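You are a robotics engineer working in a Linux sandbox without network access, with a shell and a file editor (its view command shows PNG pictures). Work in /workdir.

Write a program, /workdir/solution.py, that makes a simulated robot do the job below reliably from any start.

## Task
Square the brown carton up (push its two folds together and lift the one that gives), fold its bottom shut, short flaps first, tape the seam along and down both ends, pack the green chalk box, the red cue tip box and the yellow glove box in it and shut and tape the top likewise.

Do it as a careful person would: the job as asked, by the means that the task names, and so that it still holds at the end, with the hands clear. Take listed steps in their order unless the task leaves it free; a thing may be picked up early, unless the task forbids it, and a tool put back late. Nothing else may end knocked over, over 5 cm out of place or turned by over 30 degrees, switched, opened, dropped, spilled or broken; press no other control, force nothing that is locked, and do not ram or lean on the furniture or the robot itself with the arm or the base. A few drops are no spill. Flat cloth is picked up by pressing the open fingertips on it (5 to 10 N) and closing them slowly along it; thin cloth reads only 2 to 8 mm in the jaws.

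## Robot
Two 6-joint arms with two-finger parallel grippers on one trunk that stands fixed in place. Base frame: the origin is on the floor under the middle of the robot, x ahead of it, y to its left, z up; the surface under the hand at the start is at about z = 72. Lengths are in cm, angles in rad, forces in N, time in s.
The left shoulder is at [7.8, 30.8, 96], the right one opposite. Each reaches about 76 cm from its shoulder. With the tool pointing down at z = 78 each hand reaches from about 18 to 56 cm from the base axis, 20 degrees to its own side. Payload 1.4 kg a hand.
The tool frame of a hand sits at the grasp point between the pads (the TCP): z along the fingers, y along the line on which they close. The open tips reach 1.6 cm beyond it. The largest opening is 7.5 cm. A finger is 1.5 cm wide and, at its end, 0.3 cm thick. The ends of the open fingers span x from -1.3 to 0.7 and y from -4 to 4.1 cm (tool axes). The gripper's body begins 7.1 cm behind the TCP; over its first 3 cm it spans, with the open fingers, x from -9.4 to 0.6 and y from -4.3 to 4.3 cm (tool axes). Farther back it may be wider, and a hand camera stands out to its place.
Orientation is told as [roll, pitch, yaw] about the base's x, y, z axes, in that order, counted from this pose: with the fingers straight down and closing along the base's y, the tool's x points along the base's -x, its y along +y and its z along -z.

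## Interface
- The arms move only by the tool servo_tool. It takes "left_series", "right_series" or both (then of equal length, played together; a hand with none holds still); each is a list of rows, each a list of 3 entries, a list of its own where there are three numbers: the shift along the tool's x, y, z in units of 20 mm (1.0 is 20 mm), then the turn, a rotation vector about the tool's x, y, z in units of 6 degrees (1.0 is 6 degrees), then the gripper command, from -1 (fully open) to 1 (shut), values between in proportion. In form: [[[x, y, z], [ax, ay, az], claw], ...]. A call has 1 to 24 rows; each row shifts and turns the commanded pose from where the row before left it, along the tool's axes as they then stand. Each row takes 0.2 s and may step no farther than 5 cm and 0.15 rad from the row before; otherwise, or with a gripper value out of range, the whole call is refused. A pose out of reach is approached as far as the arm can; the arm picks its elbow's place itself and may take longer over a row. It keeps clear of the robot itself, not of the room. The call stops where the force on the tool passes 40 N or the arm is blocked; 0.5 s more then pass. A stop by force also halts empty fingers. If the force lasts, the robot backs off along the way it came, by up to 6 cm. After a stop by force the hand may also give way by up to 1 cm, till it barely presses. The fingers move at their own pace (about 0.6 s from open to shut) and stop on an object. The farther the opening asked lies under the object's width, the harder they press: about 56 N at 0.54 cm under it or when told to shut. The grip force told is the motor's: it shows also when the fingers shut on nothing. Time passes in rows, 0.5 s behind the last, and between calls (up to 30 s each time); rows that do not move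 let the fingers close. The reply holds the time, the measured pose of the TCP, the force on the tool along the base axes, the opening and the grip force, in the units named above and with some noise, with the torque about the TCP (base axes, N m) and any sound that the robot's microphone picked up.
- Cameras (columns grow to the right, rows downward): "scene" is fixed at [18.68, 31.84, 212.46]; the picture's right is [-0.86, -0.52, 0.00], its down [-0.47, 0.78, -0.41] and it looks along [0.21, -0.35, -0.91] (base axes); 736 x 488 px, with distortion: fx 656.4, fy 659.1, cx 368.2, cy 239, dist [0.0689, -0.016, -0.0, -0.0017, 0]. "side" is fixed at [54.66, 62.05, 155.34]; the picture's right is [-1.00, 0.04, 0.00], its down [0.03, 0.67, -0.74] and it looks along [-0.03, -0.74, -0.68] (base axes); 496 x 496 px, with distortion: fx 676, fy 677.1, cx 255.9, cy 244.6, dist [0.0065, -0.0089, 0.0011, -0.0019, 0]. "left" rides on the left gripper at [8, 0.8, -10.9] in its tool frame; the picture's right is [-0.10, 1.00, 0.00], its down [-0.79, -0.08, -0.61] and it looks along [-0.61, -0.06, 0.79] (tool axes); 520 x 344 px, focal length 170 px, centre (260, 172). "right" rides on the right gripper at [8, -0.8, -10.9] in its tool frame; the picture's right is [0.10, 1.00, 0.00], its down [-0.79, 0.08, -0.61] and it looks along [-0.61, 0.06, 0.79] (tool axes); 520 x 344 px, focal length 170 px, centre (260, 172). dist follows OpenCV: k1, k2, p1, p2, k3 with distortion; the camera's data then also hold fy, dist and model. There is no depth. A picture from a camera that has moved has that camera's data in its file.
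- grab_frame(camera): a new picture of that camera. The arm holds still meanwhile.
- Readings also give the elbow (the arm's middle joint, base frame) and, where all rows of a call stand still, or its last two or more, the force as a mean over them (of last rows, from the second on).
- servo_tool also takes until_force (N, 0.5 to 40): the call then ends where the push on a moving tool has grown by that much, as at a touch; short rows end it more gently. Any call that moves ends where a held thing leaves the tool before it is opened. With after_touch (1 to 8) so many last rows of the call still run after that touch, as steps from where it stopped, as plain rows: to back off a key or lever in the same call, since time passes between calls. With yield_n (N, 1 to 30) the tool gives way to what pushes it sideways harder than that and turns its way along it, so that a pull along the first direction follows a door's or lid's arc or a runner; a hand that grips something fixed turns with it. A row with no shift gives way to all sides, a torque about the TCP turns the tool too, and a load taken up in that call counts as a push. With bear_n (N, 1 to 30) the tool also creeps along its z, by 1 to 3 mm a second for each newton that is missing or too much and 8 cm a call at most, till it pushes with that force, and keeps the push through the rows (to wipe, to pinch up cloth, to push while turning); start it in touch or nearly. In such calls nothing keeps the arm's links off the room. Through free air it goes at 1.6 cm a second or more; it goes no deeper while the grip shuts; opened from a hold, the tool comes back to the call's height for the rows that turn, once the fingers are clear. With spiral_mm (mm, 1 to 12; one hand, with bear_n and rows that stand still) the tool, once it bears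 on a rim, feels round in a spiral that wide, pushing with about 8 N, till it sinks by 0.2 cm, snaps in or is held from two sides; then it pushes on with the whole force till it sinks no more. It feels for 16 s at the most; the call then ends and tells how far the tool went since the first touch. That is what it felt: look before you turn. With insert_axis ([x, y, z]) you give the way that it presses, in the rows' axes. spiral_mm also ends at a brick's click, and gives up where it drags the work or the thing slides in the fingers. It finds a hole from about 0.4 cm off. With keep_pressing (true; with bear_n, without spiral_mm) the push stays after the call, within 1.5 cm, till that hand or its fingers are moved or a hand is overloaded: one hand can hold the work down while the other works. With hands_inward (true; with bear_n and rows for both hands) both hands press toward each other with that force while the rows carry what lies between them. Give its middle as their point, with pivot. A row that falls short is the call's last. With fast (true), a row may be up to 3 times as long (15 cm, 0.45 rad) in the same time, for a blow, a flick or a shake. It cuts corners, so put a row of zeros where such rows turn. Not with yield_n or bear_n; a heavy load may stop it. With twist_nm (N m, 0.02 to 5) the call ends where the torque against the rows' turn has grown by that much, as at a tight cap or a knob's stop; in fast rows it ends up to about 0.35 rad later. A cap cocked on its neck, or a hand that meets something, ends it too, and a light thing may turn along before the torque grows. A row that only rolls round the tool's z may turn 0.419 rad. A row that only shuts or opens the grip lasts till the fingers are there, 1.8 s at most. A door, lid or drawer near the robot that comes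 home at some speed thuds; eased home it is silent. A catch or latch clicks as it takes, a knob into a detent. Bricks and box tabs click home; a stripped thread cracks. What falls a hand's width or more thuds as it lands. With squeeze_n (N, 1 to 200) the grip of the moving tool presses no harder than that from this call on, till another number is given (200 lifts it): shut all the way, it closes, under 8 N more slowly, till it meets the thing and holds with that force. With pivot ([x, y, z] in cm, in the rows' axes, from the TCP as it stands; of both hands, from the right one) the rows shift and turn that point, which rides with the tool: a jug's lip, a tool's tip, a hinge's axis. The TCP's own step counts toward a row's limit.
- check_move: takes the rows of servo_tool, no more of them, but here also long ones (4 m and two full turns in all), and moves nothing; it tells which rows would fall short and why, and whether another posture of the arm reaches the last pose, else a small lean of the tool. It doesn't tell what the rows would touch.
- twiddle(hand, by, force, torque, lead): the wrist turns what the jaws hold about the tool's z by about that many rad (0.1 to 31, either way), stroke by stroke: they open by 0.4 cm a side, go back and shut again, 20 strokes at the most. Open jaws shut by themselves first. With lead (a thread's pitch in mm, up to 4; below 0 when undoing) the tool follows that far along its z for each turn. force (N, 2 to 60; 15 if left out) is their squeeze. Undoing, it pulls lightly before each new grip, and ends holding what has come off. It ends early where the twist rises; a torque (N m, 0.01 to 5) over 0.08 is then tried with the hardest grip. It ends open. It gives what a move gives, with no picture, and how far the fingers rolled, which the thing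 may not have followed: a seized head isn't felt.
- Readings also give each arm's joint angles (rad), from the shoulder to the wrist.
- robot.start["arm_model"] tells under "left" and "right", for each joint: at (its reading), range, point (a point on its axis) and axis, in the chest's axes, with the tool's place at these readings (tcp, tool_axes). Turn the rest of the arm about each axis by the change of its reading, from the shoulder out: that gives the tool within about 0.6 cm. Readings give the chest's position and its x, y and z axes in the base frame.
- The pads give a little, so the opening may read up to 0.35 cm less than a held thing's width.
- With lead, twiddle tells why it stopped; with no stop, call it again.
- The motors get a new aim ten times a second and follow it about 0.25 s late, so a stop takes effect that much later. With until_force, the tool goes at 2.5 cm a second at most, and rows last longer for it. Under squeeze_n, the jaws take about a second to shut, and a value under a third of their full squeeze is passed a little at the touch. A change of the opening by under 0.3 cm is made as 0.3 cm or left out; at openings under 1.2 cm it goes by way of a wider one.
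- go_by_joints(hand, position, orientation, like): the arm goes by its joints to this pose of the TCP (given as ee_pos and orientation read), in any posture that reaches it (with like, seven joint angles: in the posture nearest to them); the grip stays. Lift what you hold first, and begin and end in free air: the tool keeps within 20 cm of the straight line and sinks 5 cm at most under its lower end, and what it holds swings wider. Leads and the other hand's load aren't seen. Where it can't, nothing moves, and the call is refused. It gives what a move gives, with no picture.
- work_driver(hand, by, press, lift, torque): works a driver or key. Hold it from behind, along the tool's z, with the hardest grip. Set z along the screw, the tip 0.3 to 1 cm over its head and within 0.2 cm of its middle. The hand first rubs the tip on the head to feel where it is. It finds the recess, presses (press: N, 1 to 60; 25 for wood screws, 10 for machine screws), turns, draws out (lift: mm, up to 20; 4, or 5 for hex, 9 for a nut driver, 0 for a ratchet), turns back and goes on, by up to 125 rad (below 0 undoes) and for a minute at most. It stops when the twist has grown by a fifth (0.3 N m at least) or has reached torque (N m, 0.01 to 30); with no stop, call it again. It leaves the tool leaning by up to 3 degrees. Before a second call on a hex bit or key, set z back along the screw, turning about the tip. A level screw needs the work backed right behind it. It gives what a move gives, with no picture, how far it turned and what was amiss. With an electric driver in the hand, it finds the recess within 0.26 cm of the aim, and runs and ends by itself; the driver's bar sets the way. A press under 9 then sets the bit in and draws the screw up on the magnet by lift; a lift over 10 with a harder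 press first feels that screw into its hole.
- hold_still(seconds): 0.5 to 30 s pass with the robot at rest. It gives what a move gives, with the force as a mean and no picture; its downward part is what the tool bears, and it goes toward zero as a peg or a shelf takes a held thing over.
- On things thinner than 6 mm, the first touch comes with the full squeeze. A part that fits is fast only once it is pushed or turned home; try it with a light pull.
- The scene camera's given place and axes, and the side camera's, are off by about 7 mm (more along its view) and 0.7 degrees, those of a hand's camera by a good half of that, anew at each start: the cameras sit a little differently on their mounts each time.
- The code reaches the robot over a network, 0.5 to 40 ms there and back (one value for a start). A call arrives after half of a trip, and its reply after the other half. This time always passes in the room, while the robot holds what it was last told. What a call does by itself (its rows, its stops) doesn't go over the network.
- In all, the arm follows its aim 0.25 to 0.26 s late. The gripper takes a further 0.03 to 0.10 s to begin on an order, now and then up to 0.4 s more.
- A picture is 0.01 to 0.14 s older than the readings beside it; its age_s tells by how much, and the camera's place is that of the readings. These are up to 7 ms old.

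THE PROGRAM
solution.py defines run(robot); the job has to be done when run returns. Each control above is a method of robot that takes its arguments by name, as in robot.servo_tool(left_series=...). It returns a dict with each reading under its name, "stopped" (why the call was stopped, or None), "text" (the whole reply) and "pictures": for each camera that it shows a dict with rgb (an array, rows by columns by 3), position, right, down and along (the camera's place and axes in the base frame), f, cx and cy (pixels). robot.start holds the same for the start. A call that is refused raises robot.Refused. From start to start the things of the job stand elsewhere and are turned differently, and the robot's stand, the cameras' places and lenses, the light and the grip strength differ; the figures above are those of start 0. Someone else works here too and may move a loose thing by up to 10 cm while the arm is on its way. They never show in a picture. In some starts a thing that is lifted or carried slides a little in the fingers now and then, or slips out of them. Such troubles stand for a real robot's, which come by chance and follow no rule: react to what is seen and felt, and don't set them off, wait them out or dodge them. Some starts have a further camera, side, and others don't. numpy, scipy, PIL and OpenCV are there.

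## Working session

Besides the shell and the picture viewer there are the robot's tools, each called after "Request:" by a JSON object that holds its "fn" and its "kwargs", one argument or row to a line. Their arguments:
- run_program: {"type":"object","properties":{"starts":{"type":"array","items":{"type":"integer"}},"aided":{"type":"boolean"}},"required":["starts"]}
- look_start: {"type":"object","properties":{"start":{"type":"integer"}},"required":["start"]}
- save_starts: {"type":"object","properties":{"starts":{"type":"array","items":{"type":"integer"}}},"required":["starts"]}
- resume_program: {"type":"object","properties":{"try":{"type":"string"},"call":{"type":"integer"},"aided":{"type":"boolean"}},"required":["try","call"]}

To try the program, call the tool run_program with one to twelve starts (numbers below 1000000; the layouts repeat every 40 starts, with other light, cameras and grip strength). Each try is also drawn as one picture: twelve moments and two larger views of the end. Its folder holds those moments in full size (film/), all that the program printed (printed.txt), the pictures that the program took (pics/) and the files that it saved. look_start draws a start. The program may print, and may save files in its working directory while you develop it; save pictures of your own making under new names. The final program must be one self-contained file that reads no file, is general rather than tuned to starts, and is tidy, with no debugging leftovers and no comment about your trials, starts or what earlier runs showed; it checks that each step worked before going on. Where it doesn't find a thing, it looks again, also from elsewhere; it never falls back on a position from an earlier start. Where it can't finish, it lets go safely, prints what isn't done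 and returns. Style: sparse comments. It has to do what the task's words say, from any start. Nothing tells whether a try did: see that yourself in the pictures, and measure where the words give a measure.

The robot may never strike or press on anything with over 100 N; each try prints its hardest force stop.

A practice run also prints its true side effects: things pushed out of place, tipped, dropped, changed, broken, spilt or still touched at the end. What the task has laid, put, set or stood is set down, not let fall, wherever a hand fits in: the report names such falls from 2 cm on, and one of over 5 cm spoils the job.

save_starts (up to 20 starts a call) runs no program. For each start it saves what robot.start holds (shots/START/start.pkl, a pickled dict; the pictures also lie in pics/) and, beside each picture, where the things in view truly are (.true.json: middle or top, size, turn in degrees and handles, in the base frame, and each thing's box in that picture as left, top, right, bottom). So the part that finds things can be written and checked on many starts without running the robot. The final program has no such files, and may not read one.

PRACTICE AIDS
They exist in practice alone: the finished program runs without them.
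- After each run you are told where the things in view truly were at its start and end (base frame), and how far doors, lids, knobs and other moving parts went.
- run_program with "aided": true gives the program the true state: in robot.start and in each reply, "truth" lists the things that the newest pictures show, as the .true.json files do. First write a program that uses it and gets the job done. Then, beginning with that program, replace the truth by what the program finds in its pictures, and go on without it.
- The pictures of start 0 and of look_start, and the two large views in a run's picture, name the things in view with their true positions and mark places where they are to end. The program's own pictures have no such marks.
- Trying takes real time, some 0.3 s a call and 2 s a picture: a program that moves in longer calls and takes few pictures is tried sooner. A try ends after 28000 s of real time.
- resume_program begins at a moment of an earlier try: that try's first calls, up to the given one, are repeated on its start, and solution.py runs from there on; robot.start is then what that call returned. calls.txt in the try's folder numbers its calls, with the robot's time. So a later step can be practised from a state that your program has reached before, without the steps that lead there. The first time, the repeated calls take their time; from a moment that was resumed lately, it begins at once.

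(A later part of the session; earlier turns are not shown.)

```bash
cd /workdir; cat src/a_geo.py
```

```text
"""Square up a flat carton, tape its bottom, pack three boxes in it and tape its top."""
from collections import namedtuple

import cv2
import numpy as np
from numpy.linalg import norm
from scipy.optimize import minimize
from scipy.sparse import coo_matrix
from scipy.sparse.csgraph import connected_components, dijkstra
from scipy.spatial.transform import Rotation

DEG = np.pi / 180
X, Y, Z = np.eye(3)
TABLE = 72.0
HANDS = ('left', 'right')
OTHER = {'left': 'right', 'right': 'left'}


class Trouble(Exception):
    """A step has not worked."""


# ---------------------------------------------------------------- geometry

def vec(*values):
    return np.array(values, float)


def unit(v):
    return v / norm(v, axis=-1, keepdims=True)


def wrap(angle, period=360):
    return (angle + period / 2) % period - period / 2


def heading(degrees):
    return np.cos(degrees * DEG) * X + np.sin(degrees * DEG) * Y


def bearing(v):
    return np.arctan2(v[1], v[0]) / DEG


def spin(axis, angle):
    i, j = (axis + 1) % 3, (axis + 2) % 3
    M = np.zeros(np.shape(angle) + (3, 3))
    M[..., axis, axis] = 1
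    M[..., i, i] = M[..., j, j] = np.cos(angle)
    M[..., j, i] = np.sin(angle)
    M[..., i, j] = -np.sin(angle)
    return M


def turn(axis, degrees):
    return Rotation.from_rotvec(axis * degrees * DEG).as_matrix()


def rotvec(R):
    return Rotation.from_matrix(R).as_rotvec()


def frame(z, x=None, y=None):
    z = unit(z)
    y = unit(np.cross(z, np.cross(y, z) if x is None else x))
    return np.column_stack([np.cross(y, z), y, z])


def cone(axis, leans, rolls=16):
    """Tool orientations whose z leans from the axis by the given angles, in all directions and rolls."""
    base, found = frame(axis, x=vec(1, .01, .02)), []
    for lean in leans:
        for way in np.linspace(0, 360, max(1, round(24 * np.sin(lean * DEG))), endpoint=False):
            found.append(base @ turn(heading(way), lean) @ spin(2, np.arange(rolls) * 2 * np.pi / rolls))
    return np.concatenate(found)


def place(P, R, points):
    return P[..., None, :] + points @ np.swapaxes(R, -1, -2)


def block(middle, a, b, c):
    """A box given by its middle and three half edges."""
    return np.array([middle, a, b, c], float)


SIGNS = np.array([[1, i, j, k] for i in (-1, 1) for j in (-1, 1) for k in (-1, 1)], float)


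def distance(points, blocks):
    """From each point to the nearest block; below zero inside one."""
    flat = points.reshape(-1, 3).T.astype(np.float32)
    best = np.full(flat.shape[1], 99, np.float32)
    for b in np.asarray(blocks, np.float32):
        half = norm(b[1:], axis=1, keepdims=True)
        d = abs(b[1:] / half @ (flat - b[0][:, None])) - half
        best = np.minimum(best, np.sqrt((np.maximum(d, 0) ** 2).sum(0)) + np.minimum(d.max(0), 0))
    return best.reshape(points.shape[:-1])


# ---------------------------------------------------------------- the arms' model

SIDE = {'left': -1, 'right': 1}
BASE = {h: vec(6, -30 * SIDE[h], 96) for h in HANDS}
LOW = vec(-2.583, -1.536, .035, -1.536, .035, -2.059)
HIGH = vec(3.019, 2.059, 3.054, 1.536, 3.107, 2.059)
STIFFNESS = vec(80, 80, 80, 10, 10, 10)
FRICTION = vec(.42, .9, .65, .7, .6, .6) * DEG
FRICTION_LOADED = vec(.4, 1., 1.2, 1.3, 1.2, 1.3) * DEG
UPPER, FORE, WRIST, TOOL = 26.4, vec(24.5, 0, 6), 7.4, vec(4.4, 0, 16.63)
AHEAD = spin(1, np.pi / 2)
TIP = vec(-.1, 0, 1.6)
PLATE = block(vec(-7.3, 0, 83.65), 20 * X, 39.7 * Y, 1.65 * Z)
TOP = block(vec(0, 0, TABLE - 50), 300 * X, 300 * Y, 50 * Z)

# Balls (x, y, z, radius) round the robot's parts.
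HAND_BALLS = vec([0, 0, 0, 1.2], [-1.5, 0, -3.5, 2.5], [-2, 2, -8, 2.6], [-2, -2, -8, 2.6], [-7, 2, -8, 2.6],
                 [-7, -2, -8, 2.6], [-4.4, 0, -12.5, 3.2], [8, 0, -10.9, 2.6], [4, 0, -10, 2.6])
FORE_BALLS = vec([0, 0, 0, 5.5], [3.5, 0, 3.5, 4.6], [10, 0, 5.5, 4.6], [15, 0, 6.5, 4], [19.5, 0, 7, 4],
                 [24.5, 0, 6, 5.5])
WRIST_BALLS = vec([3.7, 0, 4.4, 3.9], [7.7, 0, 6.8, 3.7], [7, 0, -.3, 3.4])
UPPER_BALLS = vec([0, 0, -8, 4], [0, 0, -15, 4])
GUARD_BALLS = vec([-3.9, 0, -5.8, 10.3], [8.6, 0, -13.8, 4.9], [-4.4, 0, -16.63, 6.5])
BODY_BALLS = vec(*([x, y, -8.6, 1.6] for x in (-7.9, -4.4, -.9) for y in (-2.8, 0, 2.8)), [-4.4, 0, -12.5, 3.3],
                 [8, .6, -11.2, 1.8], [8, -.6, -11.2, 1.8], [5.3, 0, -11.2, 1], [2.6, 0, -11.2, 1])
FINGER_BALLS = vec([.3, .15, 1.3, .3], [-.7, .15, 1.3, .3], [.2, .3, -.4, .4], [0, .45, -2.2, .55], [0, .55, -4, .65],
                   [0, .65, -5.8, .75], [-1.9, .3, 0, .4], [-3.2, .4, -1.4, .5], [-4.5, .45, -2.7, .55],
                   [-6.5, .55, -3.6, .65], [-8.7, .6, -4.6, .7], [-8.7, .65, -6.3, .75])
NOTHING = np.zeros((0, 4))

Chain = namedtuple('Chain', 'P R turret upper fore wrist shoulder elbow bend cuff')


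def chain(h, Q):
    g, q = SIDE[h], np.moveaxis(Q, -1, 0)
    turret, pitch = spin(2, g * q[0]), q[1] + q[2] - np.pi / 2
    upper, fore, wrist = (turret @ spin(1, a) for a in (q[1], pitch, pitch + q[3]))
    shoulder = BASE[h] + 2 * turret[..., 0]
    elbow = shoulder + UPPER * upper[..., 2]
    bend = elbow + fore @ FORE
    cuff = bend + WRIST * wrist[..., 0]
    R = wrist @ spin(2, -g * (q[4] - np.pi / 2)) @ spin(0, g * q[5]) @ AHEAD
    return Chain(cuff + R @ TOOL, R, turret, upper, fore, wrist, shoulder, elbow, bend, cuff)


def joints(h, P, R):
    """Inverse kinematics: the joint angles, and the margin (rad) to their limits and to full stretch."""
    g, fore = SIDE[h], norm(FORE)
    W = P - R @ TOOL - BASE[h]
    swing = np.arctan2(W[..., 1], W[..., 0])
    N = spin(2, -swing) @ R @ AHEAD.T
    yaw, roll = np.arcsin(np.clip(N[..., 1, 0], -1, 1)), np.arctan2(-N[..., 1, 2], N[..., 1, 1])
    pitch = (np.arctan2(-N[..., 2, 0], N[..., 0, 0]) + 2) % (2 * np.pi) - 2
    r, z = np.hypot(W[..., 0], W[..., 1]) - 2 - WRIST * np.cos(pitch), W[..., 2] + WRIST * np.sin(pitch)
    span = np.hypot(r, z)
    knee = np.arccos(np.clip((span ** 2 - UPPER ** 2 - fore ** 2) / (2 * UPPER * fore), -1, 1))
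    lift = np.arctan2(r, z) - np.arctan2(fore * np.sin(knee), UPPER + fore * np.cos(knee))
    knee = knee + np.arctan2(FORE[2], FORE[0])
    Q = np.stack([g * swing, lift, knee, pitch - lift - knee + np.pi / 2, np.pi / 2 - g * yaw, g * roll], -1)
    return Q, np.minimum(np.minimum(Q - LOW, HIGH - Q).min(-1), (UPPER + fore - span) / 8)


def spring(h, c, force, moment=0):
    """How far the soft joints must be led ahead for the tool to exert a force and a moment about the TCP."""
    y = c.turret[..., 1]
    axes = np.stack([SIDE[h] * c.turret[..., 2], y, y, y, -SIDE[h] * c.wrist[..., 2], SIDE[h] * c.R[..., 2]], -2)
    arms = c.P[..., None, :] - np.stack([BASE[h] + 0 * c.P, c.shoulder, c.elbow, c.bend, c.cuff, c.cuff], -2)
    torques = np.cross(arms / 100, force[..., None, :]) + (moment + 0 * force)[..., None, :]
    return (axes * torques).sum(-1) / STIFFNESS


def balls(P, R, local):
    centres = place(P, R, local[:, :3])
    return np.concatenate([centres, np.broadcast_to(local[:, 3:], centres.shape[:-1] + (1,))], -1)


def links(c):
    return np.concatenate([balls(c.elbow, c.fore, FORE_BALLS), balls(c.bend, c.wrist, WRIST_BALLS),
                           balls(c.elbow, c.upper, UPPER_BALLS)], -2)


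def hull(c, held=NOTHING):
    return np.concatenate([balls(c.P, c.R, np.vstack([HAND_BALLS, held])), links(c)], -2)


def skin(c, opening, held=NOTHING):
    finger = FINGER_BALLS + [0, opening / 2, 0, 0]
    return balls(c.P, c.R, np.vstack([finger, finger * [1, -1, 1, 1], BODY_BALLS, held]))


def room(B, blocks):
    return (distance(B[..., :3], blocks) - B[..., 3]).min(-1)


def apart(A, B):
    gaps = norm(A[..., :, None, :3] - B[..., None, :, :3], axis=-1) - A[..., :, None, 3] - B[..., None, :, 3]
    return gaps.min((-1, -2))


def guard(c):
    """The room left before the robot refuses to come nearer to its own plate."""
    return np.minimum(room(balls(c.P, c.R, GUARD_BALLS), [PLATE]), distance(c.bend, [PLATE]) - 5)


def tcp(point, R, push=None):
    """The TCP that puts the fingertips at a point; with a push, the corner of them that leads."""
    if push is None:
        return point - R @ TIP
    lead = np.clip(4 * unit(push) @ R, -1, 1) * [.75, .3, 0]
    return point - (R @ (lead + TIP)[..., None])[..., 0]


Stage = namedtuple('Stage', 'P R blocks opening force held', defaults=(0, 0 * Z, NOTHING))
Options = namedtuple('Options', 'index score hulls')


def rate(h, stages, cost=0, keep=60):
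    """Rank candidate hand poses (the first axis of each stage) by the least room they leave, in cm."""
    n = max(len(s.P) if s.P.ndim > 1 else 1 for s in stages)
    index, score, cost = np.arange(n), np.full(n, 3.), cost + np.zeros(n)
    found = [joints(h, np.broadcast_to(s.P, (n, 3)), np.broadcast_to(s.R, (n, 3, 3))) for s in stages]
    score = np.minimum(score, 10 * np.min([margin for _, margin in found], 0))

    def prune(most):
        order = np.argsort(cost[index] - score)[:most]
        order = order[score[order] > min(0, score.max() - .5)]
        return index[order], score[order]

    led = []
    index, score = prune(n)
    for s, (Q, _) in zip(stages, found):
        led.append(Q.copy())
        c = chain(h, Q[index])
        if s.force.any():
            led[-1][index] += spring(h, c, s.force)
            score = np.minimum(score, 10 * np.minimum(led[-1][index] - LOW, HIGH - led[-1][index]).min(-1) + .5)
            score = np.minimum(score, guard(chain(h, led[-1][index])) + .5)
        score = np.minimum(score, guard(c))
    for s, (Q, _) in zip(stages, found):
        index, score = prune(1500)
        c = chain(h, Q[index])
        score = np.minimum(score, np.minimum(room(links(c), s.blocks), 3 * room(skin(c, s.opening, s.held), s.blocks)))
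    index, score = prune(keep)
    return Options(index, score - cost[index], [hull(chain(h, Q[index]), s.held) for s, Q in zip(stages, led)])


def pair(first, second, together):
    """The best two options, given which of their stages happen together."""
    gap = np.min([apart(first.hulls[i][:, None], second.hulls[j][None]) for i, j in together], 0)
    a, b = first.score[:, None], second.score[None]
    score = np.minimum(gap - 1, np.minimum(a, b))
    i, j = np.unravel_index((score + .1 * (a + b) + .03 * np.minimum(gap, 8)).argmax(), score.shape)
    return first.index[i], second.index[j], score[i, j]
```

```bash
cd /workdir; cat src/b_arm.py
```

```text
# ---------------------------------------------------------------- motion

Way = namedtuple('Way', 'p R opening force at', defaults=(None,) * 5)
Load = namedtuple('Load', 'weight centre balls')
EMPTY = Load(0, 0 * Z, NOTHING)


class Arms:
    """Moves the hands in true coordinates, allowing for joint offsets, friction, loads and pushes."""

    def __init__(self, robot):
        self.robot, self.read, self.heard = robot, dict(robot.start), []
        self.offset = {h: np.zeros(6) for h in HANDS}
        self.rise = {h: 0. for h in HANDS}
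        self.load = {h: EMPTY for h in HANDS}
        self.opening = {h: self.read[h + '_opening'] for h in HANDS}
        self.sent, self.aim, self.drag, self.wrench, self.unsure = {}, {}, {}, {}, {}
        for h in HANDS:
            self.reset(h)

    def angles(self, h):
        return np.delete(self.read[h + '_joint angles'], 2)

    def reset(self, h):
        self.sent[h], self.aim[h] = self.angles(h), self.angles(h) + self.offset[h]
        self.drag[h], self.wrench[h], self.unsure[h] = np.zeros(6), np.zeros(6), True

    def correct(self, h, offset):
        self.aim[h] = self.aim[h] + offset - self.offset[h]
        self.offset[h] = offset

    def tool(self, h, q):
        c = chain(h, q)
        return c.P + self.rise[h] * Z, c.R

    def pose(self, h):
        return self.tool(h, self.angles(h) + self.offset[h])

    def goal(self, h):
        return self.tool(h, self.aim[h])

    def solve(self, h, p, R):
        return joints(h, p - self.rise[h] * Z, R)

    def hull(self, h):
        return hull(chain(h, self.angles(h) + self.offset[h]), self.load[h].balls)

    def width(self, h):
        return self.read[h + '_opening']

    def note(self, reply):
        self.read.update({k: v for k, v in reply.items() if k != 'pictures'})
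        self.heard += [sound.strip() for sound in str(reply.get('heard') or '').split(',') if sound]

    def wait(self, seconds):
        self.note(self.robot.hold_still(seconds=seconds))

    def lead(self, h, Q, wrenches):
        """The joint commands under which the arm comes to the true angles Q and exerts the wrenches."""
        c, load, drags = chain(h, Q), self.load[h], []
        for step in np.diff(np.vstack([self.aim[h], Q]), axis=0):
            drags.append(np.clip((drags[-1] if drags else self.drag[h]) + step / (.3 * DEG), -1, 1))
        weight = load.weight * Z
        free = Q - self.offset[h] + (FRICTION_LOADED if load.weight > 2 else FRICTION) * drags
        free += spring(h, c, weight + 0 * c.P, np.cross(c.R @ load.centre / 100, weight))
        tries = free + np.linspace(1, 0, 11)[:, None, None] * spring(h, c, wrenches[:, :3], wrenches[:, 3:])
        tries = np.clip(tries, LOW + .01, HIGH - .01)
        allowed = guard(chain(h, tries)) > 0
        allowed[-1] = True
        return tries[allowed.argmax(0), np.arange(len(Q))], drags[-1]

    def play(self, tracks, **options):
        """Run tracks of (true joint angles, opening, wrench), one a hand."""
        tracks = {h: [np.array(column) for column in zip(*track)] for h, track in tracks.items()}
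        led, needs = {}, []
        for h, (Q, _, wrenches) in tracks.items():
            commands, self.drag[h] = self.lead(h, Q, wrenches)
            led[h] = np.vstack([self.sent[h], commands])
            c = chain(h, led[h])
            needs += [norm(np.diff(c.P, axis=0), axis=1) / 4.7,
                      norm(rotvec(np.swapaxes(c.R[:-1], 1, 2) @ c.R[1:]), axis=1) / .14]
        parts = np.maximum(np.ceil(np.max(needs, 0)), 1).astype(int)
        steps = [(i, (k + 1) / n) for i, n in enumerate(parts) for k in range(n)]
        for first in range(0, len(steps), 24):
            batch, rows = steps[first:first + 24], {}
            for h, (Q, openings, wrenches) in tracks.items():
                sent = np.array([self.sent[h]] + [led[h][i] * (1 - u) + led[h][i + 1] * u for i, u in batch])
                c, end = chain(h, sent), batch[-1][0]
                back = np.swapaxes(c.R[:-1], 1, 2)
                shifts = (back @ np.diff(c.P, axis=0)[..., None])[..., 0] / 2
                turns = rotvec(back @ c.R[1:]) / (6 * DEG)
                rows[h + '_series'] = [[s.tolist(), t.tolist(), float(np.clip(1 - openings[i] / 3.75, -1, 1))]
                                       for s, t, (i, _) in zip(shifts, turns, batch)]
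                self.sent[h], self.aim[h] = sent[-1], Q[end]
                self.opening[h], self.wrench[h] = openings[end], wrenches[end]
            reply = self.robot.servo_tool(**rows, **options)
            self.note(reply)
            for h in tracks:
                self.unsure[h] |= any(h in key and 'out of reach' in key for key in reply)
            if reply['stopped']:
                for h in tracks:
                    self.reset(h)
                if 'left the tool' not in reply['stopped'] or any(self.load[h].weight for h in tracks):
                    raise Trouble(reply['stopped'])
                done = batch[min(int(reply['stopped'].split()[3]), len(batch)) - 1][0]
                return self.play({h: list(zip(*track))[done:] for h, track in tracks.items()}, **options)

    def move(self, step=2.5, swing=.09, rows=1, squeeze=None, **hands):
        """Lead hands in straight lines through ways; what a way leaves out stays as it is."""
        hands = {h: [ways] if isinstance(ways, Way) else ways for h, ways in hands.items()}
        now = {h: (*self.goal(h), self.opening[h], self.wrench[h]) for h in hands}
        tracks = {h: [] for h in hands}
        for i in range(max(map(len, hands.values()))):
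            then, count = {}, rows
            for h, ways in hands.items():
                way = ways[i] if i < len(ways) else Way()
                p, R, opening = (old if new is None else new for old, new in zip(now[h], way[:3]))
                wrench = now[h][3]
                if way.force is not None:
                    wrench = np.r_[way.force, np.cross(0 * Z if way.at is None else way.at - p, way.force) / 100]
                then[h] = p, R, opening, wrench
                count = max(count, norm(p - now[h][0]) / step, norm(rotvec(now[h][1].T @ R)) / swing,
                            norm((wrench - now[h][3])[:3]) / 1.5, norm((wrench - now[h][3])[3:]) / .3)
            count = int(np.ceil(count - 1e-6))
            u = np.arange(1, count + 1)[:, None] / count
            for h in hands:
                (p0, R0, _, w0), (p1, R1, opening, w1) = now[h], then[h]
                Q = self.solve(h, p0 + (p1 - p0) * u, R0 @ Rotation.from_rotvec(rotvec(R0.T @ R1) * u).as_matrix())[0]
                if norm(chain(h, Q[-1]).P - p1) > 3 or np.maximum(LOW - Q, Q - HIGH).max() > .15:
                    raise Trouble(f'the {h} hand cannot reach')
                tracks[h] += [(np.clip(q, LOW, HIGH), opening, w0 + (w1 - w0) * k) for q, k in zip(Q, u)]
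            now = then
        self.play(tracks, **({} if squeeze is None else {'squeeze_n': squeeze}))

    def grip(self, h, opening, squeeze=200):
        self.move(rows=4 if opening else 7, squeeze=squeeze, **{h: Way(opening=opening)})

    def glide(self, **routes):
        """Follow routes of joint angles through free air; hands given together arrive together."""
        fine, count = {}, 1
        for h, route in routes.items():
            points = np.vstack([self.aim[h]] + list(route))
            Q = np.vstack([np.linspace(a, b, 20) for a, b in zip(points, points[1:])])
            c = chain(h, Q)
            pace = np.max([norm(np.diff(c.P, axis=0), axis=1) / 3.6, abs(np.diff(Q, axis=0)).max(1) / .11,
                           norm(rotvec(np.swapaxes(c.R[:-1], 1, 2) @ c.R[1:]), axis=1) / .11], 0)
            fine[h] = Q, np.r_[0, np.cumsum(pace + 1e-9)] * (1.25 if self.load[h].weight else 1)
            count = max(count, int(np.ceil(fine[h][1][-1])))
        u = np.r_[np.arange(1, count) / count, 1 - .35 / count, 1]
        self.play({h: [(q, self.opening[h], np.zeros(6)) for q in np.transpose([np.interp(u * t[-1], t, j) for j in Q.T])]
                   for h, (Q, t) in fine.items()})
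        for h in routes:
            if self.unsure[h] and not self.load[h].weight:
                self.sent[h], self.unsure[h] = self.angles(h) + FRICTION * self.drag[h], False
                self.play({h: [(self.aim[h], self.opening[h], np.zeros(6))]})

    def route(self, h, goal, blocks, other, opening):
        """Joint angles that lead to the goal, and by how much they lack the room that is wanted."""
        rng, start, held, weights = np.random.default_rng(0), self.aim[h], self.load[h].balls, vec(1.5, 1.5, 1.2, .8, .8, .4)
        blocks = list(blocks) + [TOP]

        def clear(Q):
            c = chain(h, Q)
            body = np.concatenate([skin(c, opening, held), links(c)], -2)
            return np.stack([room(body, blocks), np.minimum(guard(c), room(body, [PLATE])) + 1,
                             apart(hull(c, held), other) - .5], -1)

        ends = clear(np.array([start, goal])) - .3

        def lack(Q):
            eased = [e + 5 * norm((Q - q) * weights, axis=-1)[..., None] for e, q in zip(ends, (start, goal))]
            return np.maximum(np.minimum(3, np.minimum(*eased)) - clear(Q), 0).max(-1)

        nodes = []
        for q, far in ((start, goal), (goal, start)):
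            c, size = chain(h, q), rng.uniform(.2, 1, (120, 1))
            shifts = size * (5 * rng.normal(size=(120, 3)) + 7 * Z - rng.uniform(0, 12, (120, 1)) * c.R[:, 2])
            near = joints(h, c.P + shifts, np.broadcast_to(c.R, (120, 3, 3)))[0]
            nodes.append(near + (far - q) * rng.uniform(0, .6, (120, 6)) * (rng.random((120, 1)) < .5))
        between = start + (goal - start) * rng.random((160, 6)) + rng.normal(size=(160, 6)) * [.25, .2, .3, .3, .25, .2]
        nodes = np.clip(np.vstack(nodes + [between - rng.random((160, 1)) * [0, .5, .2, 0, 0, 0]]), LOW + .08, HIGH - .08)
        nodes = np.vstack([start, goal, nodes[np.argsort(lack(nodes) + .01 * rng.random(len(nodes)))[:130]]])
        length = norm((nodes[:, None] - nodes) * weights, axis=-1)
        cost, known, best = length + .1, {}, (np.inf, None, None)
        for _ in range(120):
            before, path = dijkstra(cost, indices=1, return_predecessors=True)[1], [0]
            while path[-1] != 1:
                path.append(before[path[-1]])
            edges = list(zip(path, path[1:]))
            fresh = [e for e in edges if e not in known]
            for i, j in fresh:
                known[i, j] = known[j, i] = lack(np.linspace(nodes[i], nodes[j], int(length[i, j] * 16) + 3)).max()
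                cost[i, j] = cost[j, i] = length[i, j] + .1 + 4 * known[i, j]
            total = sum(cost[e] for e in edges)
            if total < best[0]:
                best = total, nodes[path[1:]], max(known[e] for e in edges)
            if not fresh:
                break
        return best[1:]

    def travel(self, h, goal, blocks, opening=None):
        """Go through free air to a way, or to joint angles."""
        if isinstance(goal, Way):
            opening, (goal, margin) = goal.opening, self.solve(h, goal.p, goal.R)
            if margin < -.03:
                raise Trouble(f'the {h} hand cannot reach')
        opening = self.opening[h] if opening is None else opening
        route, lack = self.route(h, np.clip(goal, LOW, HIGH), blocks, self.hull(OTHER[h]), max(opening, self.width(h)))
        if lack > 2.2:
            raise Trouble(f'no free way for the {h} hand')
        self.opening[h] = opening
        self.glide(**{h: route})
```

```bash
cd /workdir; cat dev/cap.py dev/build.py dev/util.py; cat dev/fake2.py
```

```text
import pickle
np.set_printoptions(precision=2,suppress=True,linewidth=170)
TOUR={'left':[[.21,-.35,2.18,.69,.85,-1.83],[.31,.71,.62,1.42,.96,-1.59],[.74,-.03,1.65,1.06,1.61,-1.8],[1.1,-.55,2.46,.4,2.14,-1.68],[.4,-.05,1.74,.76,1.26,.23],[.51,.72,.58,1.35,1.24,-.08],[.12,.48,1.13,1.41,.8,1.74],[.33,-.47,2.37,.36,1.07,1.66],[1.04,-.6,2.5,.19,1.72,1.39],[.15,.28,1.3,1.18,1.33,-.3],[.05,0,1.65,1.15,1,-.2]],
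'right':[[.19,-.09,1.63,1.09,1.33,-.15],[1.05,-.56,2.17,.99,2.1,-.2],[.95,-.4,1.98,1.4,2.12,1.71],[.1,.23,1.27,1.41,1.56,1.88],[-.56,-.05,1.85,1.32,.7,1.82],[-.6,-.2,1.7,1.5,1.6,1.5],[-.5,.05,1.45,1.5,1.6,-1.5],[.13,.43,1.09,1.36,1.5,-1.88],[.71,-.46,2.12,.91,1.95,-1.86],[-.57,-.5,2.1,1.19,.88,-1.77],[-.35,-.1,1.72,1.35,.95,-.7]]}
def run(robot):
    a=Arms(robot); T={}; shots=[]; touches=[]
    def note(r):
        t=r.get('truth') or []
        for o in (t['things'] if isinstance(t,dict) else t): T[o['name']]=o
    def shot(cam,tag):
        r=robot.grab_frame(camera=cam); note(r); shots.append(dict(cam=cam,tag=tag,pic=dict(r['pictures'][cam]),read={k:v for k,v in a.read.items() if k not in('pictures','arm_model','truth')},drag=dict(a.drag)))
    note(robot.start)
    a.move(**{h:Way(a.goal(h)[0]*[1,1,0]+103.5*Z+3*unit((BASE[h]-a.goal(h)[0])*[1,1,0])) for h in HANDS})
    a.glide(**{h:[vec(*TOUR[h][-1])] for h in HANDS})
    high=[block(vec(70,0,85),55*X,150*Y,13*Z)]
    for h in HANDS:
        for q in TOUR[h]:
            a.travel(h,vec(*q),high); shot(h,'tour')
    shot('scene','tour')
    if 'brown carton' in T: y=T['brown carton']['yaw']; e=heading(y); c=vec(*T['brown carton']['centre'])
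    else: w=T['brown carton back wall']; e=unit((vec(*w['pivot'])-w['centre'])*[1,1,0]); c=vec(*w['centre'])-15*e
    c[2]=72; t=np.cross(Z,e); mid=c+7.5*e; B=[block(mid,18.5*e,12.6*t,1.3*Z)]
    for n,o in T.items():
        if 'size' in o and 'centre' in o and not n.startswith('brown'):
            d=heading(o['yaw']); s=vec(*o['size'])/2+.7; B.append(block(vec(*o['centre']),s[0]*d,s[1]*np.cross(Z,d),s[2]*Z))
    rng=np.random.default_rng(0)
    try:
      for h in HANDS:
        for k in range(4):
            C=cone(-Z,(0,15) if k==0 else (30,40,50)); tips=mid+rng.uniform(-10,10,(len(C),3))*[1,1,0]+Z*rng.uniform(9,16,(len(C),1)); P=tcp(tips,C)
            loc=(unit(mid-(P+C@vec(8,0,-10.9)))[:,None]@C)[:,0]@unit(vec(-.25,0,1))
            o=rate(h,[Stage(P,C,B+[TOP],7.5)],cost=rng.random(len(C))*.5+1.5*(loc<np.cos(25*DEG))); i=o.index[0]
            if o.score[0]<0: continue
            a.travel(h,Way(P[i],C[i]),B); shot(h,'low')
        for k in range(2):
            C=cone(-Z,(0,15,25) if k==0 else (40,)); s=rng.uniform(-1,1,(len(C),1)); tips=mid+(-17*e+4*s*t+.85*Z if h=='left' else 16*t+15*s*e) ; tips=np.where((distance(tips,B)[:,None]>2)|(h=='left'),tips,0); P=tcp(tips,C,-Z)
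            o=rate(h,[Stage(P+1.5*Z,C,B+[TOP])],cost=rng.random(len(C))*.5); i=o.index[0]
            if o.score[0]<.5: continue
            a.travel(h,Way(P[i]+4*Z,C[i],0),B); a.move(**{h:Way(P[i]+1.6*Z)},step=.5); a.move(**{h:Way(P[i]-.6*Z,force=-4*Z)},step=.3)
            touches.append((h,a.angles(h),a.read[h+'_force'])); shot(h,'touch'); a.move(**{h:[Way(P[i]+Z,force=0*Z),Way(P[i]+4*Z)]},step=1)
        a.travel(h,vec(*TOUR[h][-1]),B,7.5)
      h='right'; lean=(0,15,30,45)[int(abs(c[0])*10)%4]; C=cone(-Z,(lean,)); p0=mid+1.25*Z; d=-e if mid[0]<36 else e
      o=rate(h,[Stage(tcp(p+1.5*Z,C,-Z),C,B+[TOP]) for p in (p0,p0+5*d)],cost=rng.random(len(C))*.5); R=C[o.index[0]]; P=tcp(p0,R,-Z)
      a.travel(h,Way(P+4*Z,R,0),B); a.move(right=Way(P+.8*Z),step=.5); a.move(right=Way(P,force=-9*Z),step=.3); q0=a.pose(h)[0]; a.move(right=Way(P+5*d,force=-9*Z+3*d),step=.7); q1=a.pose(h)[0]
      a.move(right=[Way(P+5*d+Z,force=0*Z),Way(P+5*d+5*Z)]); a.travel(h,vec(*TOUR[h][-1]),B,7.5); T0=dict(T); shot('scene','drag'); shot('right','drag')
      n='brown carton back wall'; print('drag lean',lean,'x.z %.2f y.z %.2f'%(R[2,0],R[2,1]),'hand',q1-q0,'carton',vec(*T[n]['centre'])-T0[n]['centre']); T=T0
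    except Trouble as e: print('TROUBLE',e)
    pickle.dump(dict(shots=shots,truth=T,touches=touches,start={k:v for k,v in robot.start.items()}),open('cap.pkl','wb')); print(len(shots),[np.round(t[2]) for t in touches])
"""build.py [tail.py]: join src/*.py (and a dev tail) into solution.py"""
import sys,glob
open('/workdir/solution.py','w').write(''.join(open(f).read() for f in sorted(glob.glob('/workdir/src/[a-z]_*.py'))+sys.argv[1:]).rstrip()+'\n')
import json,pickle,glob,numpy as np,cv2
def load(s):
    st=pickle.load(open(f'/workdir/shots/{s}/start.pkl','rb'))
    T={}
    for f in glob.glob(f'/workdir/shots/{s}/pics/*.true.json'):
        for o in json.load(open(f))['things']: T[o['name']]=o
    return st,T
def project(c,P):
    P=np.asarray(P,float)-np.asarray(c['position'])
    x,y,z=P@np.asarray(c['right']),P@np.asarray(c['down']),P@np.asarray(c['along'])
    z=np.where(z>0.1,z,np.nan)
    x=x/z;y=y/z
    if 'dist' in c:
        k1,k2,p1,p2,k3=c['dist'];r=x*x+y*y
        x,y=x*k+2*p1*x*y+p2*(r+2*x*x),y*k+p1*(r+2*y*y)+2*p2*x*y
    return np.stack([c['f']*x+c['cx'],c.get('fy',c['f'])*y+c['cy']],-1)
def topdown(c,z=72,x0=-10,x1=90,y0=-70,y1=45,s=4):
    X,Y=np.meshgrid(np.arange(x1,x0,-1/s),np.arange(y1,y0,-1/s),indexing='ij')
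    uv=np.nan_to_num(project(c,np.stack([X,Y,X*0+z],-1)),nan=-9).astype(np.float32)
    return cv2.remap(c['rgb'],uv[...,0],uv[...,1],cv2.INTER_LINEAR)
def flat(T):
    """front-wall centre, e, t of the flat carton from truth"""
    Z=np.array([0,0,1.])
    if 'brown carton' in T:
        y=np.radians(T['brown carton']['yaw']); e=np.array([np.cos(y),np.sin(y),0]); c=np.array(T['brown carton']['centre'])
    else:
        w=T['brown carton back wall']; e=np.array(w['pivot'])-w['centre']; e[2]=0; e/=np.linalg.norm(e); c=np.array(w['centre'])-15*e
    c=c.astype(float); c[2]=72
    return c,e,np.cross(Z,e)
"""kinematic stand-in for the robot"""
import sys,pickle,glob,json,numpy as np,os,runpy,time
sys.path.insert(0,'/workdir/dev')
from util import load
class Fake:
    class Refused(Exception): pass
    def __init__(s,G,start):
        s.G=G; st,T=load(start); s.start=dict(st,truth=list(T.values())); s.t=0; s.calls=0; s.pics=0
        s.c={h:G['chain'](h,np.delete(st[h+'_joint angles'],2))[:2] for h in G['HANDS']}; s.o={h:7.5 for h in s.c}; s.q={h:G['joints'](h,*s.c[h])[0] for h in s.c}; s.warn=[]
    def read(s):
        r=dict(t=round(s.t,1),stopped=None,text='')
        for h in s.c: r.update({h+'_joint angles':np.insert(s.q[h],2,0),h+'_force':[0,0,0],h+'_moment':[0,0,0],h+'_opening':s.o[h],h+'_grip_force':0})
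        return r
    def servo_tool(s,left_series=None,right_series=None,**k):
        G=s.G; S={h:v for h,v in (('left',left_series),('right',right_series)) if v}; worst={}; s.calls+=1
        assert len({len(v) for v in S.values()})==1
        for i in range(len(next(iter(S.values())))):
            for h,v in S.items():
                d,a,c=map(np.array,v[i]); p,R=s.c[h]
                if np.linalg.norm(d)*2>5 or np.linalg.norm(a)*6*np.pi/180>.15: raise ValueError(('row too long',h,i,d,a))
                s.c[h]=(p+R@d*2,R@G['Rotation'].from_rotvec(a*6*np.pi/180).as_matrix()); s.o[h]=float((1-c)*3.75); s.q[h],m=G['joints'](h,*s.c[h])
                if m<-.01: worst[h+' limit']=round(min(worst.get(h+' limit',9),float(m)),2)
            C={h:G['chain'](h,s.q[h]) for h in s.c}; s.t+=.2
            for n,x in [('arm-arm',G['apart'](*[G['hull'](c) for c in C.values()]))]+[(h+' plate',G['guard'](C[h])+.5) for h in S]:
                if x<.4: worst[n]=round(min(worst.get(n,9),float(x)),1)
        if worst: s.warn.append((round(s.t),worst)); print('   !!',round(s.t,1),worst)
        s.t+=.5; return s.read()
    def hold_still(s,seconds): s.t+=seconds; return s.read()
    def grab_frame(s,camera): s.pics+=1; return {'pictures':{camera:{}}}
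if __name__=='__main__':
    os.chdir('/tmp'); G=runpy.run_path('/workdir/solution.py')
    for n in sys.argv[1:]:
        f=Fake(G,int(n)); t=time.time(); G['run'](f); print('start',n,'ok t=%.0f calls %d pics %d cpu %.0f'%(f.t,f.calls,f.pics,time.time()-t))
```

```bash
cd /workdir; cat dev/ba.py; ls runs/070_start0 runs/070_start14; cat runs/070_start14/printed.txt | tail -30; tail -5 runs/070_start14/calls.txt
```

```text
import sys; sys.path.insert(0,'/workdir/dev')
from util import *
from kin import *
from scipy.sparse import coo_matrix
from scipy.sparse.csgraph import connected_components
np.set_printoptions(precision=2,suppress=True,linewidth=190)
D=np.pi/180
def torques(h,q):
    def U(q):
        p,R,sh,el,wr,W=fk(h,q,True)
        return 9.81*(1.47*(sh[2]+el[2])/2+0.98*(el[2]+wr[2])/2+0.47*wr[2]+0.4*W[2]+0.75*(W+R@[0.8,0,6])[2])/100
    return A([(U(q+1e-4*e)-U(q))/1e-4 for e in np.eye(6)])
class Data:
    def __init__(s,run):
        s.F=F=sorted(glob.glob(run+'/c*_right.pkl'))+sorted(glob.glob(run+'/c*_left.pkl'))
        s.Ds=Ds=[pickle.load(open(f,'rb')) for f in F]; s.N=len(Ds); s.h=[f.split('_')[-1][:-4] for f in F]
        s.C0=A([d['pic']['position'] for d in Ds]); s.R0=A([rm(rv(np.column_stack([d['pic'][k] for k in('right','down','along')]))) for d in Ds])
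        s.f=A([d['pic']['f'] for d in Ds]); s.cc=A([259.5,171.5])
        s.mount={}
        for h in set(s.h):
            I=[i for i in range(s.N) if s.h[i]==h]; P=[(A(Ds[i]['read'][h+'_ee_pos']),ori(Ds[i]['read'][h+'_orientation'])) for i in I]
            s.mount[h]=(np.mean([R.T@(s.C0[i]-p) for i,(p,R) in zip(I,P)],0),Rot.from_matrix([R.T@s.R0[i] for i,(p,R) in zip(I,P)]).mean().as_matrix())
        s.q=[]
        for i,h in enumerate(s.h):
            cp,cR=s.mount[h]; R=s.R0[i]@cR.T; s.q.append(ik(h,s.C0[i]-R@cp,R)[0])
        s.q=A(s.q); s.tau=A([torques(h,q) for h,q in zip(s.h,s.q)])
        try: s.K=pickle.load(open(run+'/kp.pkl','rb'))
        except FileNotFoundError:
            sift=cv2.SIFT_create(4000,contrastThreshold=0.012); s.K=[]
            for d in Ds:
                g=cv2.resize(cv2.cvtColor(d['pic']['rgb'],7),None,fx=2,fy=2,interpolation=cv2.INTER_CUBIC); m=np.full(g.shape,255,np.uint8); m[280:,220:820]=0
                k,de=sift.detectAndCompute(g,m); s.K.append(((A([x.pt for x in k])+.25)/2-.5,np.sqrt(de/de.sum(1,keepdims=True)),A([x.size/2 for x in k])))
            pickle.dump(s.K,open(run+'/kp.pkl','wb'))
    def rays(s,i,R): v=np.c_[(s.K[i][0]-s.cc)/s.f[i],np.ones(len(s.K[i][0]))]@R[i].T; return v/np.linalg.norm(v,axis=1,keepdims=True)
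    def tracks(s,C,R,tol):
        base=np.cumsum([0]+[len(k[0]) for k in s.K]); V=[s.rays(i,R) for i in range(s.N)]; E=[]
        for i in range(s.N):
            for j in range(i):
                S=s.K[i][1]@s.K[j][1].T; a=S.argmax(1); t=np.partition(S,-2,1)
                ok=(S.argmax(0)[a]==np.arange(len(a)))&(2-2*t[:,-1]<0.64*(2-2*t[:,-2]))&(s.K[i][2]<8)
                m=np.nonzero(ok)[0]; n=a[m]; d=unit(C[i]-C[j]); na,nb=np.cross(d,V[i][m]),np.cross(d,V[j][n])
                r=(na*V[j][n]).sum(1)/np.sqrt((na**2).sum(1)+(nb**2).sum(1))*170; ok=abs(r)<tol
                if ok.sum()>=8: E+=list(zip(base[i]+m[ok],base[j]+n[ok]))
        E=A(E); n,lab=connected_components(coo_matrix((np.ones(len(E)),E.T),(base[-1],)*2),directed=False)
        cam=np.repeat(np.arange(s.N),np.diff(base)); cnt=np.bincount(lab); uv=np.vstack([k[0] for k in s.K]); V=np.vstack(V)
        keep=np.nonzero(cnt[lab]>=3)[0]; s.I,s.uv,V=cam[keep],uv[keep],V[keep]; s.T=np.unique(lab[keep],return_inverse=True)[1]
        M=np.eye(3)-V[:,:,None]*V[:,None]; H=np.zeros((s.T.max()+1,3,3)); g=np.zeros((len(H),3)); np.add.at(H,s.T,M); np.add.at(g,s.T,np.einsum('nij,nj->ni',M,C[s.I]))
        s.P=np.linalg.solve(H+1e-6*np.eye(3),g[...,None])[...,0]; r,z=s.res(C,R)[:2]
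        bad=np.zeros(len(H),bool); bad[s.T[(z<8)|(z>200)|(np.linalg.norm(r,axis=1)>4*tol)]]=1; ok=~bad[s.T]
        s.I,s.uv=s.I[ok],s.uv[ok]; s.P=s.P[~bad]; s.T=np.unique(s.T[ok],return_inverse=True)[1]
    def res(s,C,R):
        d=s.P[s.T]-C[s.I]; y=np.einsum('nji,nj->ni',R[s.I],d); z=y[:,2]; f=s.f[s.I]
        J=np.zeros((len(z),2,3)); J[:,0,0]=J[:,1,1]=f/z; J[:,:,2]=-y[:,:2]*(f/z/z)[:,None]; J=J@R[s.I].transpose(0,2,1)
        return y[:,:2]*(f/z)[:,None]+s.cc-s.uv,z,J,np.concatenate([-J,np.cross(d[:,None],J)*-1],2)
    def solve(s,cams,x,sig,its=8,sc=0.4):
        for it in range(its):
            C,R=cams(x); G=np.zeros((s.N*6,len(x)))
            for k in range(len(x)):
                y=x.copy(); y[k]+=1e-4; C1,R1=cams(y); G[:,k]=np.c_[C1-C,rv(R1@R.transpose(0,2,1))].ravel()/1e-4
            r,z,Jp,Jc=s.res(C,R); c=sc*max(1,8*0.5**it); w=np.sqrt(1/(1+(r**2).sum(1)/c**2))/0.3
            r,Jp,Jc=r*w[:,None],Jp*w[:,None,None],Jc*w[:,None,None]; n=len(s.P)
            Hp=np.zeros((n,3,3)); gp=np.zeros((n,3)); np.add.at(Hp,s.T,Jp.transpose(0,2,1)@Jp); np.add.at(gp,s.T,np.einsum('nij,ni->nj',Jp,r))
            Hc=np.zeros((s.N,6,6)); gc=np.zeros((s.N,6)); np.add.at(Hc,s.I,Jc.transpose(0,2,1)@Jc); np.add.at(gc,s.I,np.einsum('nij,ni->nj',Jc,r))
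            W=np.zeros((n,s.N,6,3)); np.add.at(W,(s.T,s.I),Jc.transpose(0,2,1)@Jp); W=W.reshape(n,-1,3); Hi=np.linalg.inv(Hp+1e-4*np.eye(3)); Y=W@Hi
            S=-Y.transpose(1,0,2).reshape(6*s.N,-1)@W.transpose(1,0,2).reshape(6*s.N,-1).T
            for i in range(s.N): S[6*i:6*i+6,6*i:6*i+6]+=Hc[i]
            g=gc.ravel()-np.einsum('nij,nj->i',Y,gp); H=G.T@S@G+np.diag(1/sig**2)
            dx=-np.linalg.solve(H,G.T@g+x/sig**2); x=x+dx; s.P=s.P-np.einsum('nij,nj->ni',Hi,gp+np.einsum('nij,i->nj',W,G@dx))
        s.err=np.linalg.norm(s.res(*cams(x))[0],axis=1); s.sd=np.sqrt(np.diag(np.linalg.inv(H))); return x
if __name__=='__main__':
    run=sys.argv[1]; d=Data(run); S=pickle.load(open(run+'/sfm.pkl','rb')); d.tracks(A([s['C'] for s in S]),A([s['R'] for s in S]),1.0); P0=d.P.copy()
    print(len(d.P),'tracks',np.bincount(d.I))
    def model(x):
        C=[];R=[]
        for i,h in enumerate(d.h):
            y=x[:24] if h=='right' else x[24:48]; dq=y[:6]+y[12:18]*d.tau[i]+y[18:24]*np.tanh(d.tau[i]/0.03)+(x[48+6*i:54+6*i] if len(x)>48 else 0)
            p,Rt=fk(h,d.q[i]+D*dq); C.append(p+Rt@(d.mount[h][0]+y[6:9])); R.append(Rt@rm(D*y[9:12])@d.mount[h][1])
        return A(C),A(R)
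    x=np.zeros(48)
    for k,pl in ((1e-4,1e-4),(1,1e-4),(1,1)):
        sig=np.tile(np.r_[[3]*6,[.3]*3,[.5]*3,[k]*6,[pl]*6],2); x=d.solve(model,x,sig,12 if k<1 else 6)
        if k<1: d.tracks(*model(x),1.5); x=d.solve(model,x,sig); print(len(d.P),'tracks',np.bincount(d.I))
        print('med',np.median(d.err),np.percentile(d.err,80))
        for y,e in ((x[:24],d.sd[:24]),(x[24:],d.sd[24:])): print('  ',y[:6],y[6:12],y[12:18],y[18:]); print('   sd',e[:6],e[6:12],e[12:18],e[18:])
    x=np.r_[x[:12],np.zeros(12),x[24:36],np.zeros(12),np.zeros(6*d.N)]; sig=np.r_[np.tile(np.r_[[3]*6,[.3]*3,[.5]*3,[1e-4]*12],2),[.4]*(6*d.N)]
    x=d.solve(model,x,sig,7); print('free',np.median(d.err),np.percentile(d.err,80),x[:12],x[24:36])
    for i in range(d.N):
        if (d.I==i).sum()>60: print(d.h[i][0],d.q[i],d.tau[i][1:],x[48+6*i:54+6*i],(d.I==i).sum())
runs/070_start0:
calls.txt
cap.pkl
film
film.png
pics
printed.txt
solution.py

runs/070_start14:
calls.txt
film
film.png
pics
printed.txt
solution.py
Traceback (most recent call last):
  File "solution.py", line 510, in run
    a.travel(h,vec(*TOUR[h][-1]),B,7.5)
    ~~~~~~~~^^^^^^^^^^^^^^^^^^^^^^^^^^^
  File "solution.py", line 467, in travel
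    self.glide(**{h: route})
    ~~~~~~~~~~^^^^^^^^^^^^^^
  File "solution.py", line 410, in glide
    self.play({h: [(self.aim[h], self.opening[h], np.zeros(6))]})
    ~~~~~~~~~^^^^^^^^^^^^^^^^^^^^^^^^^^^^^^^^^^^^^^^^^^^^^^^^^^^^
  File "solution.py", line 351, in play
    reply = self.robot.servo_tool(**rows, **options)
Refused: row 1 steps farther than a row can; nothing moved
77 132.4 s grab_frame
78 133.1 s servo_tool
79 133.9 s servo_tool
80 133.9 s grab_frame
81 134.6 s servo_tool
```

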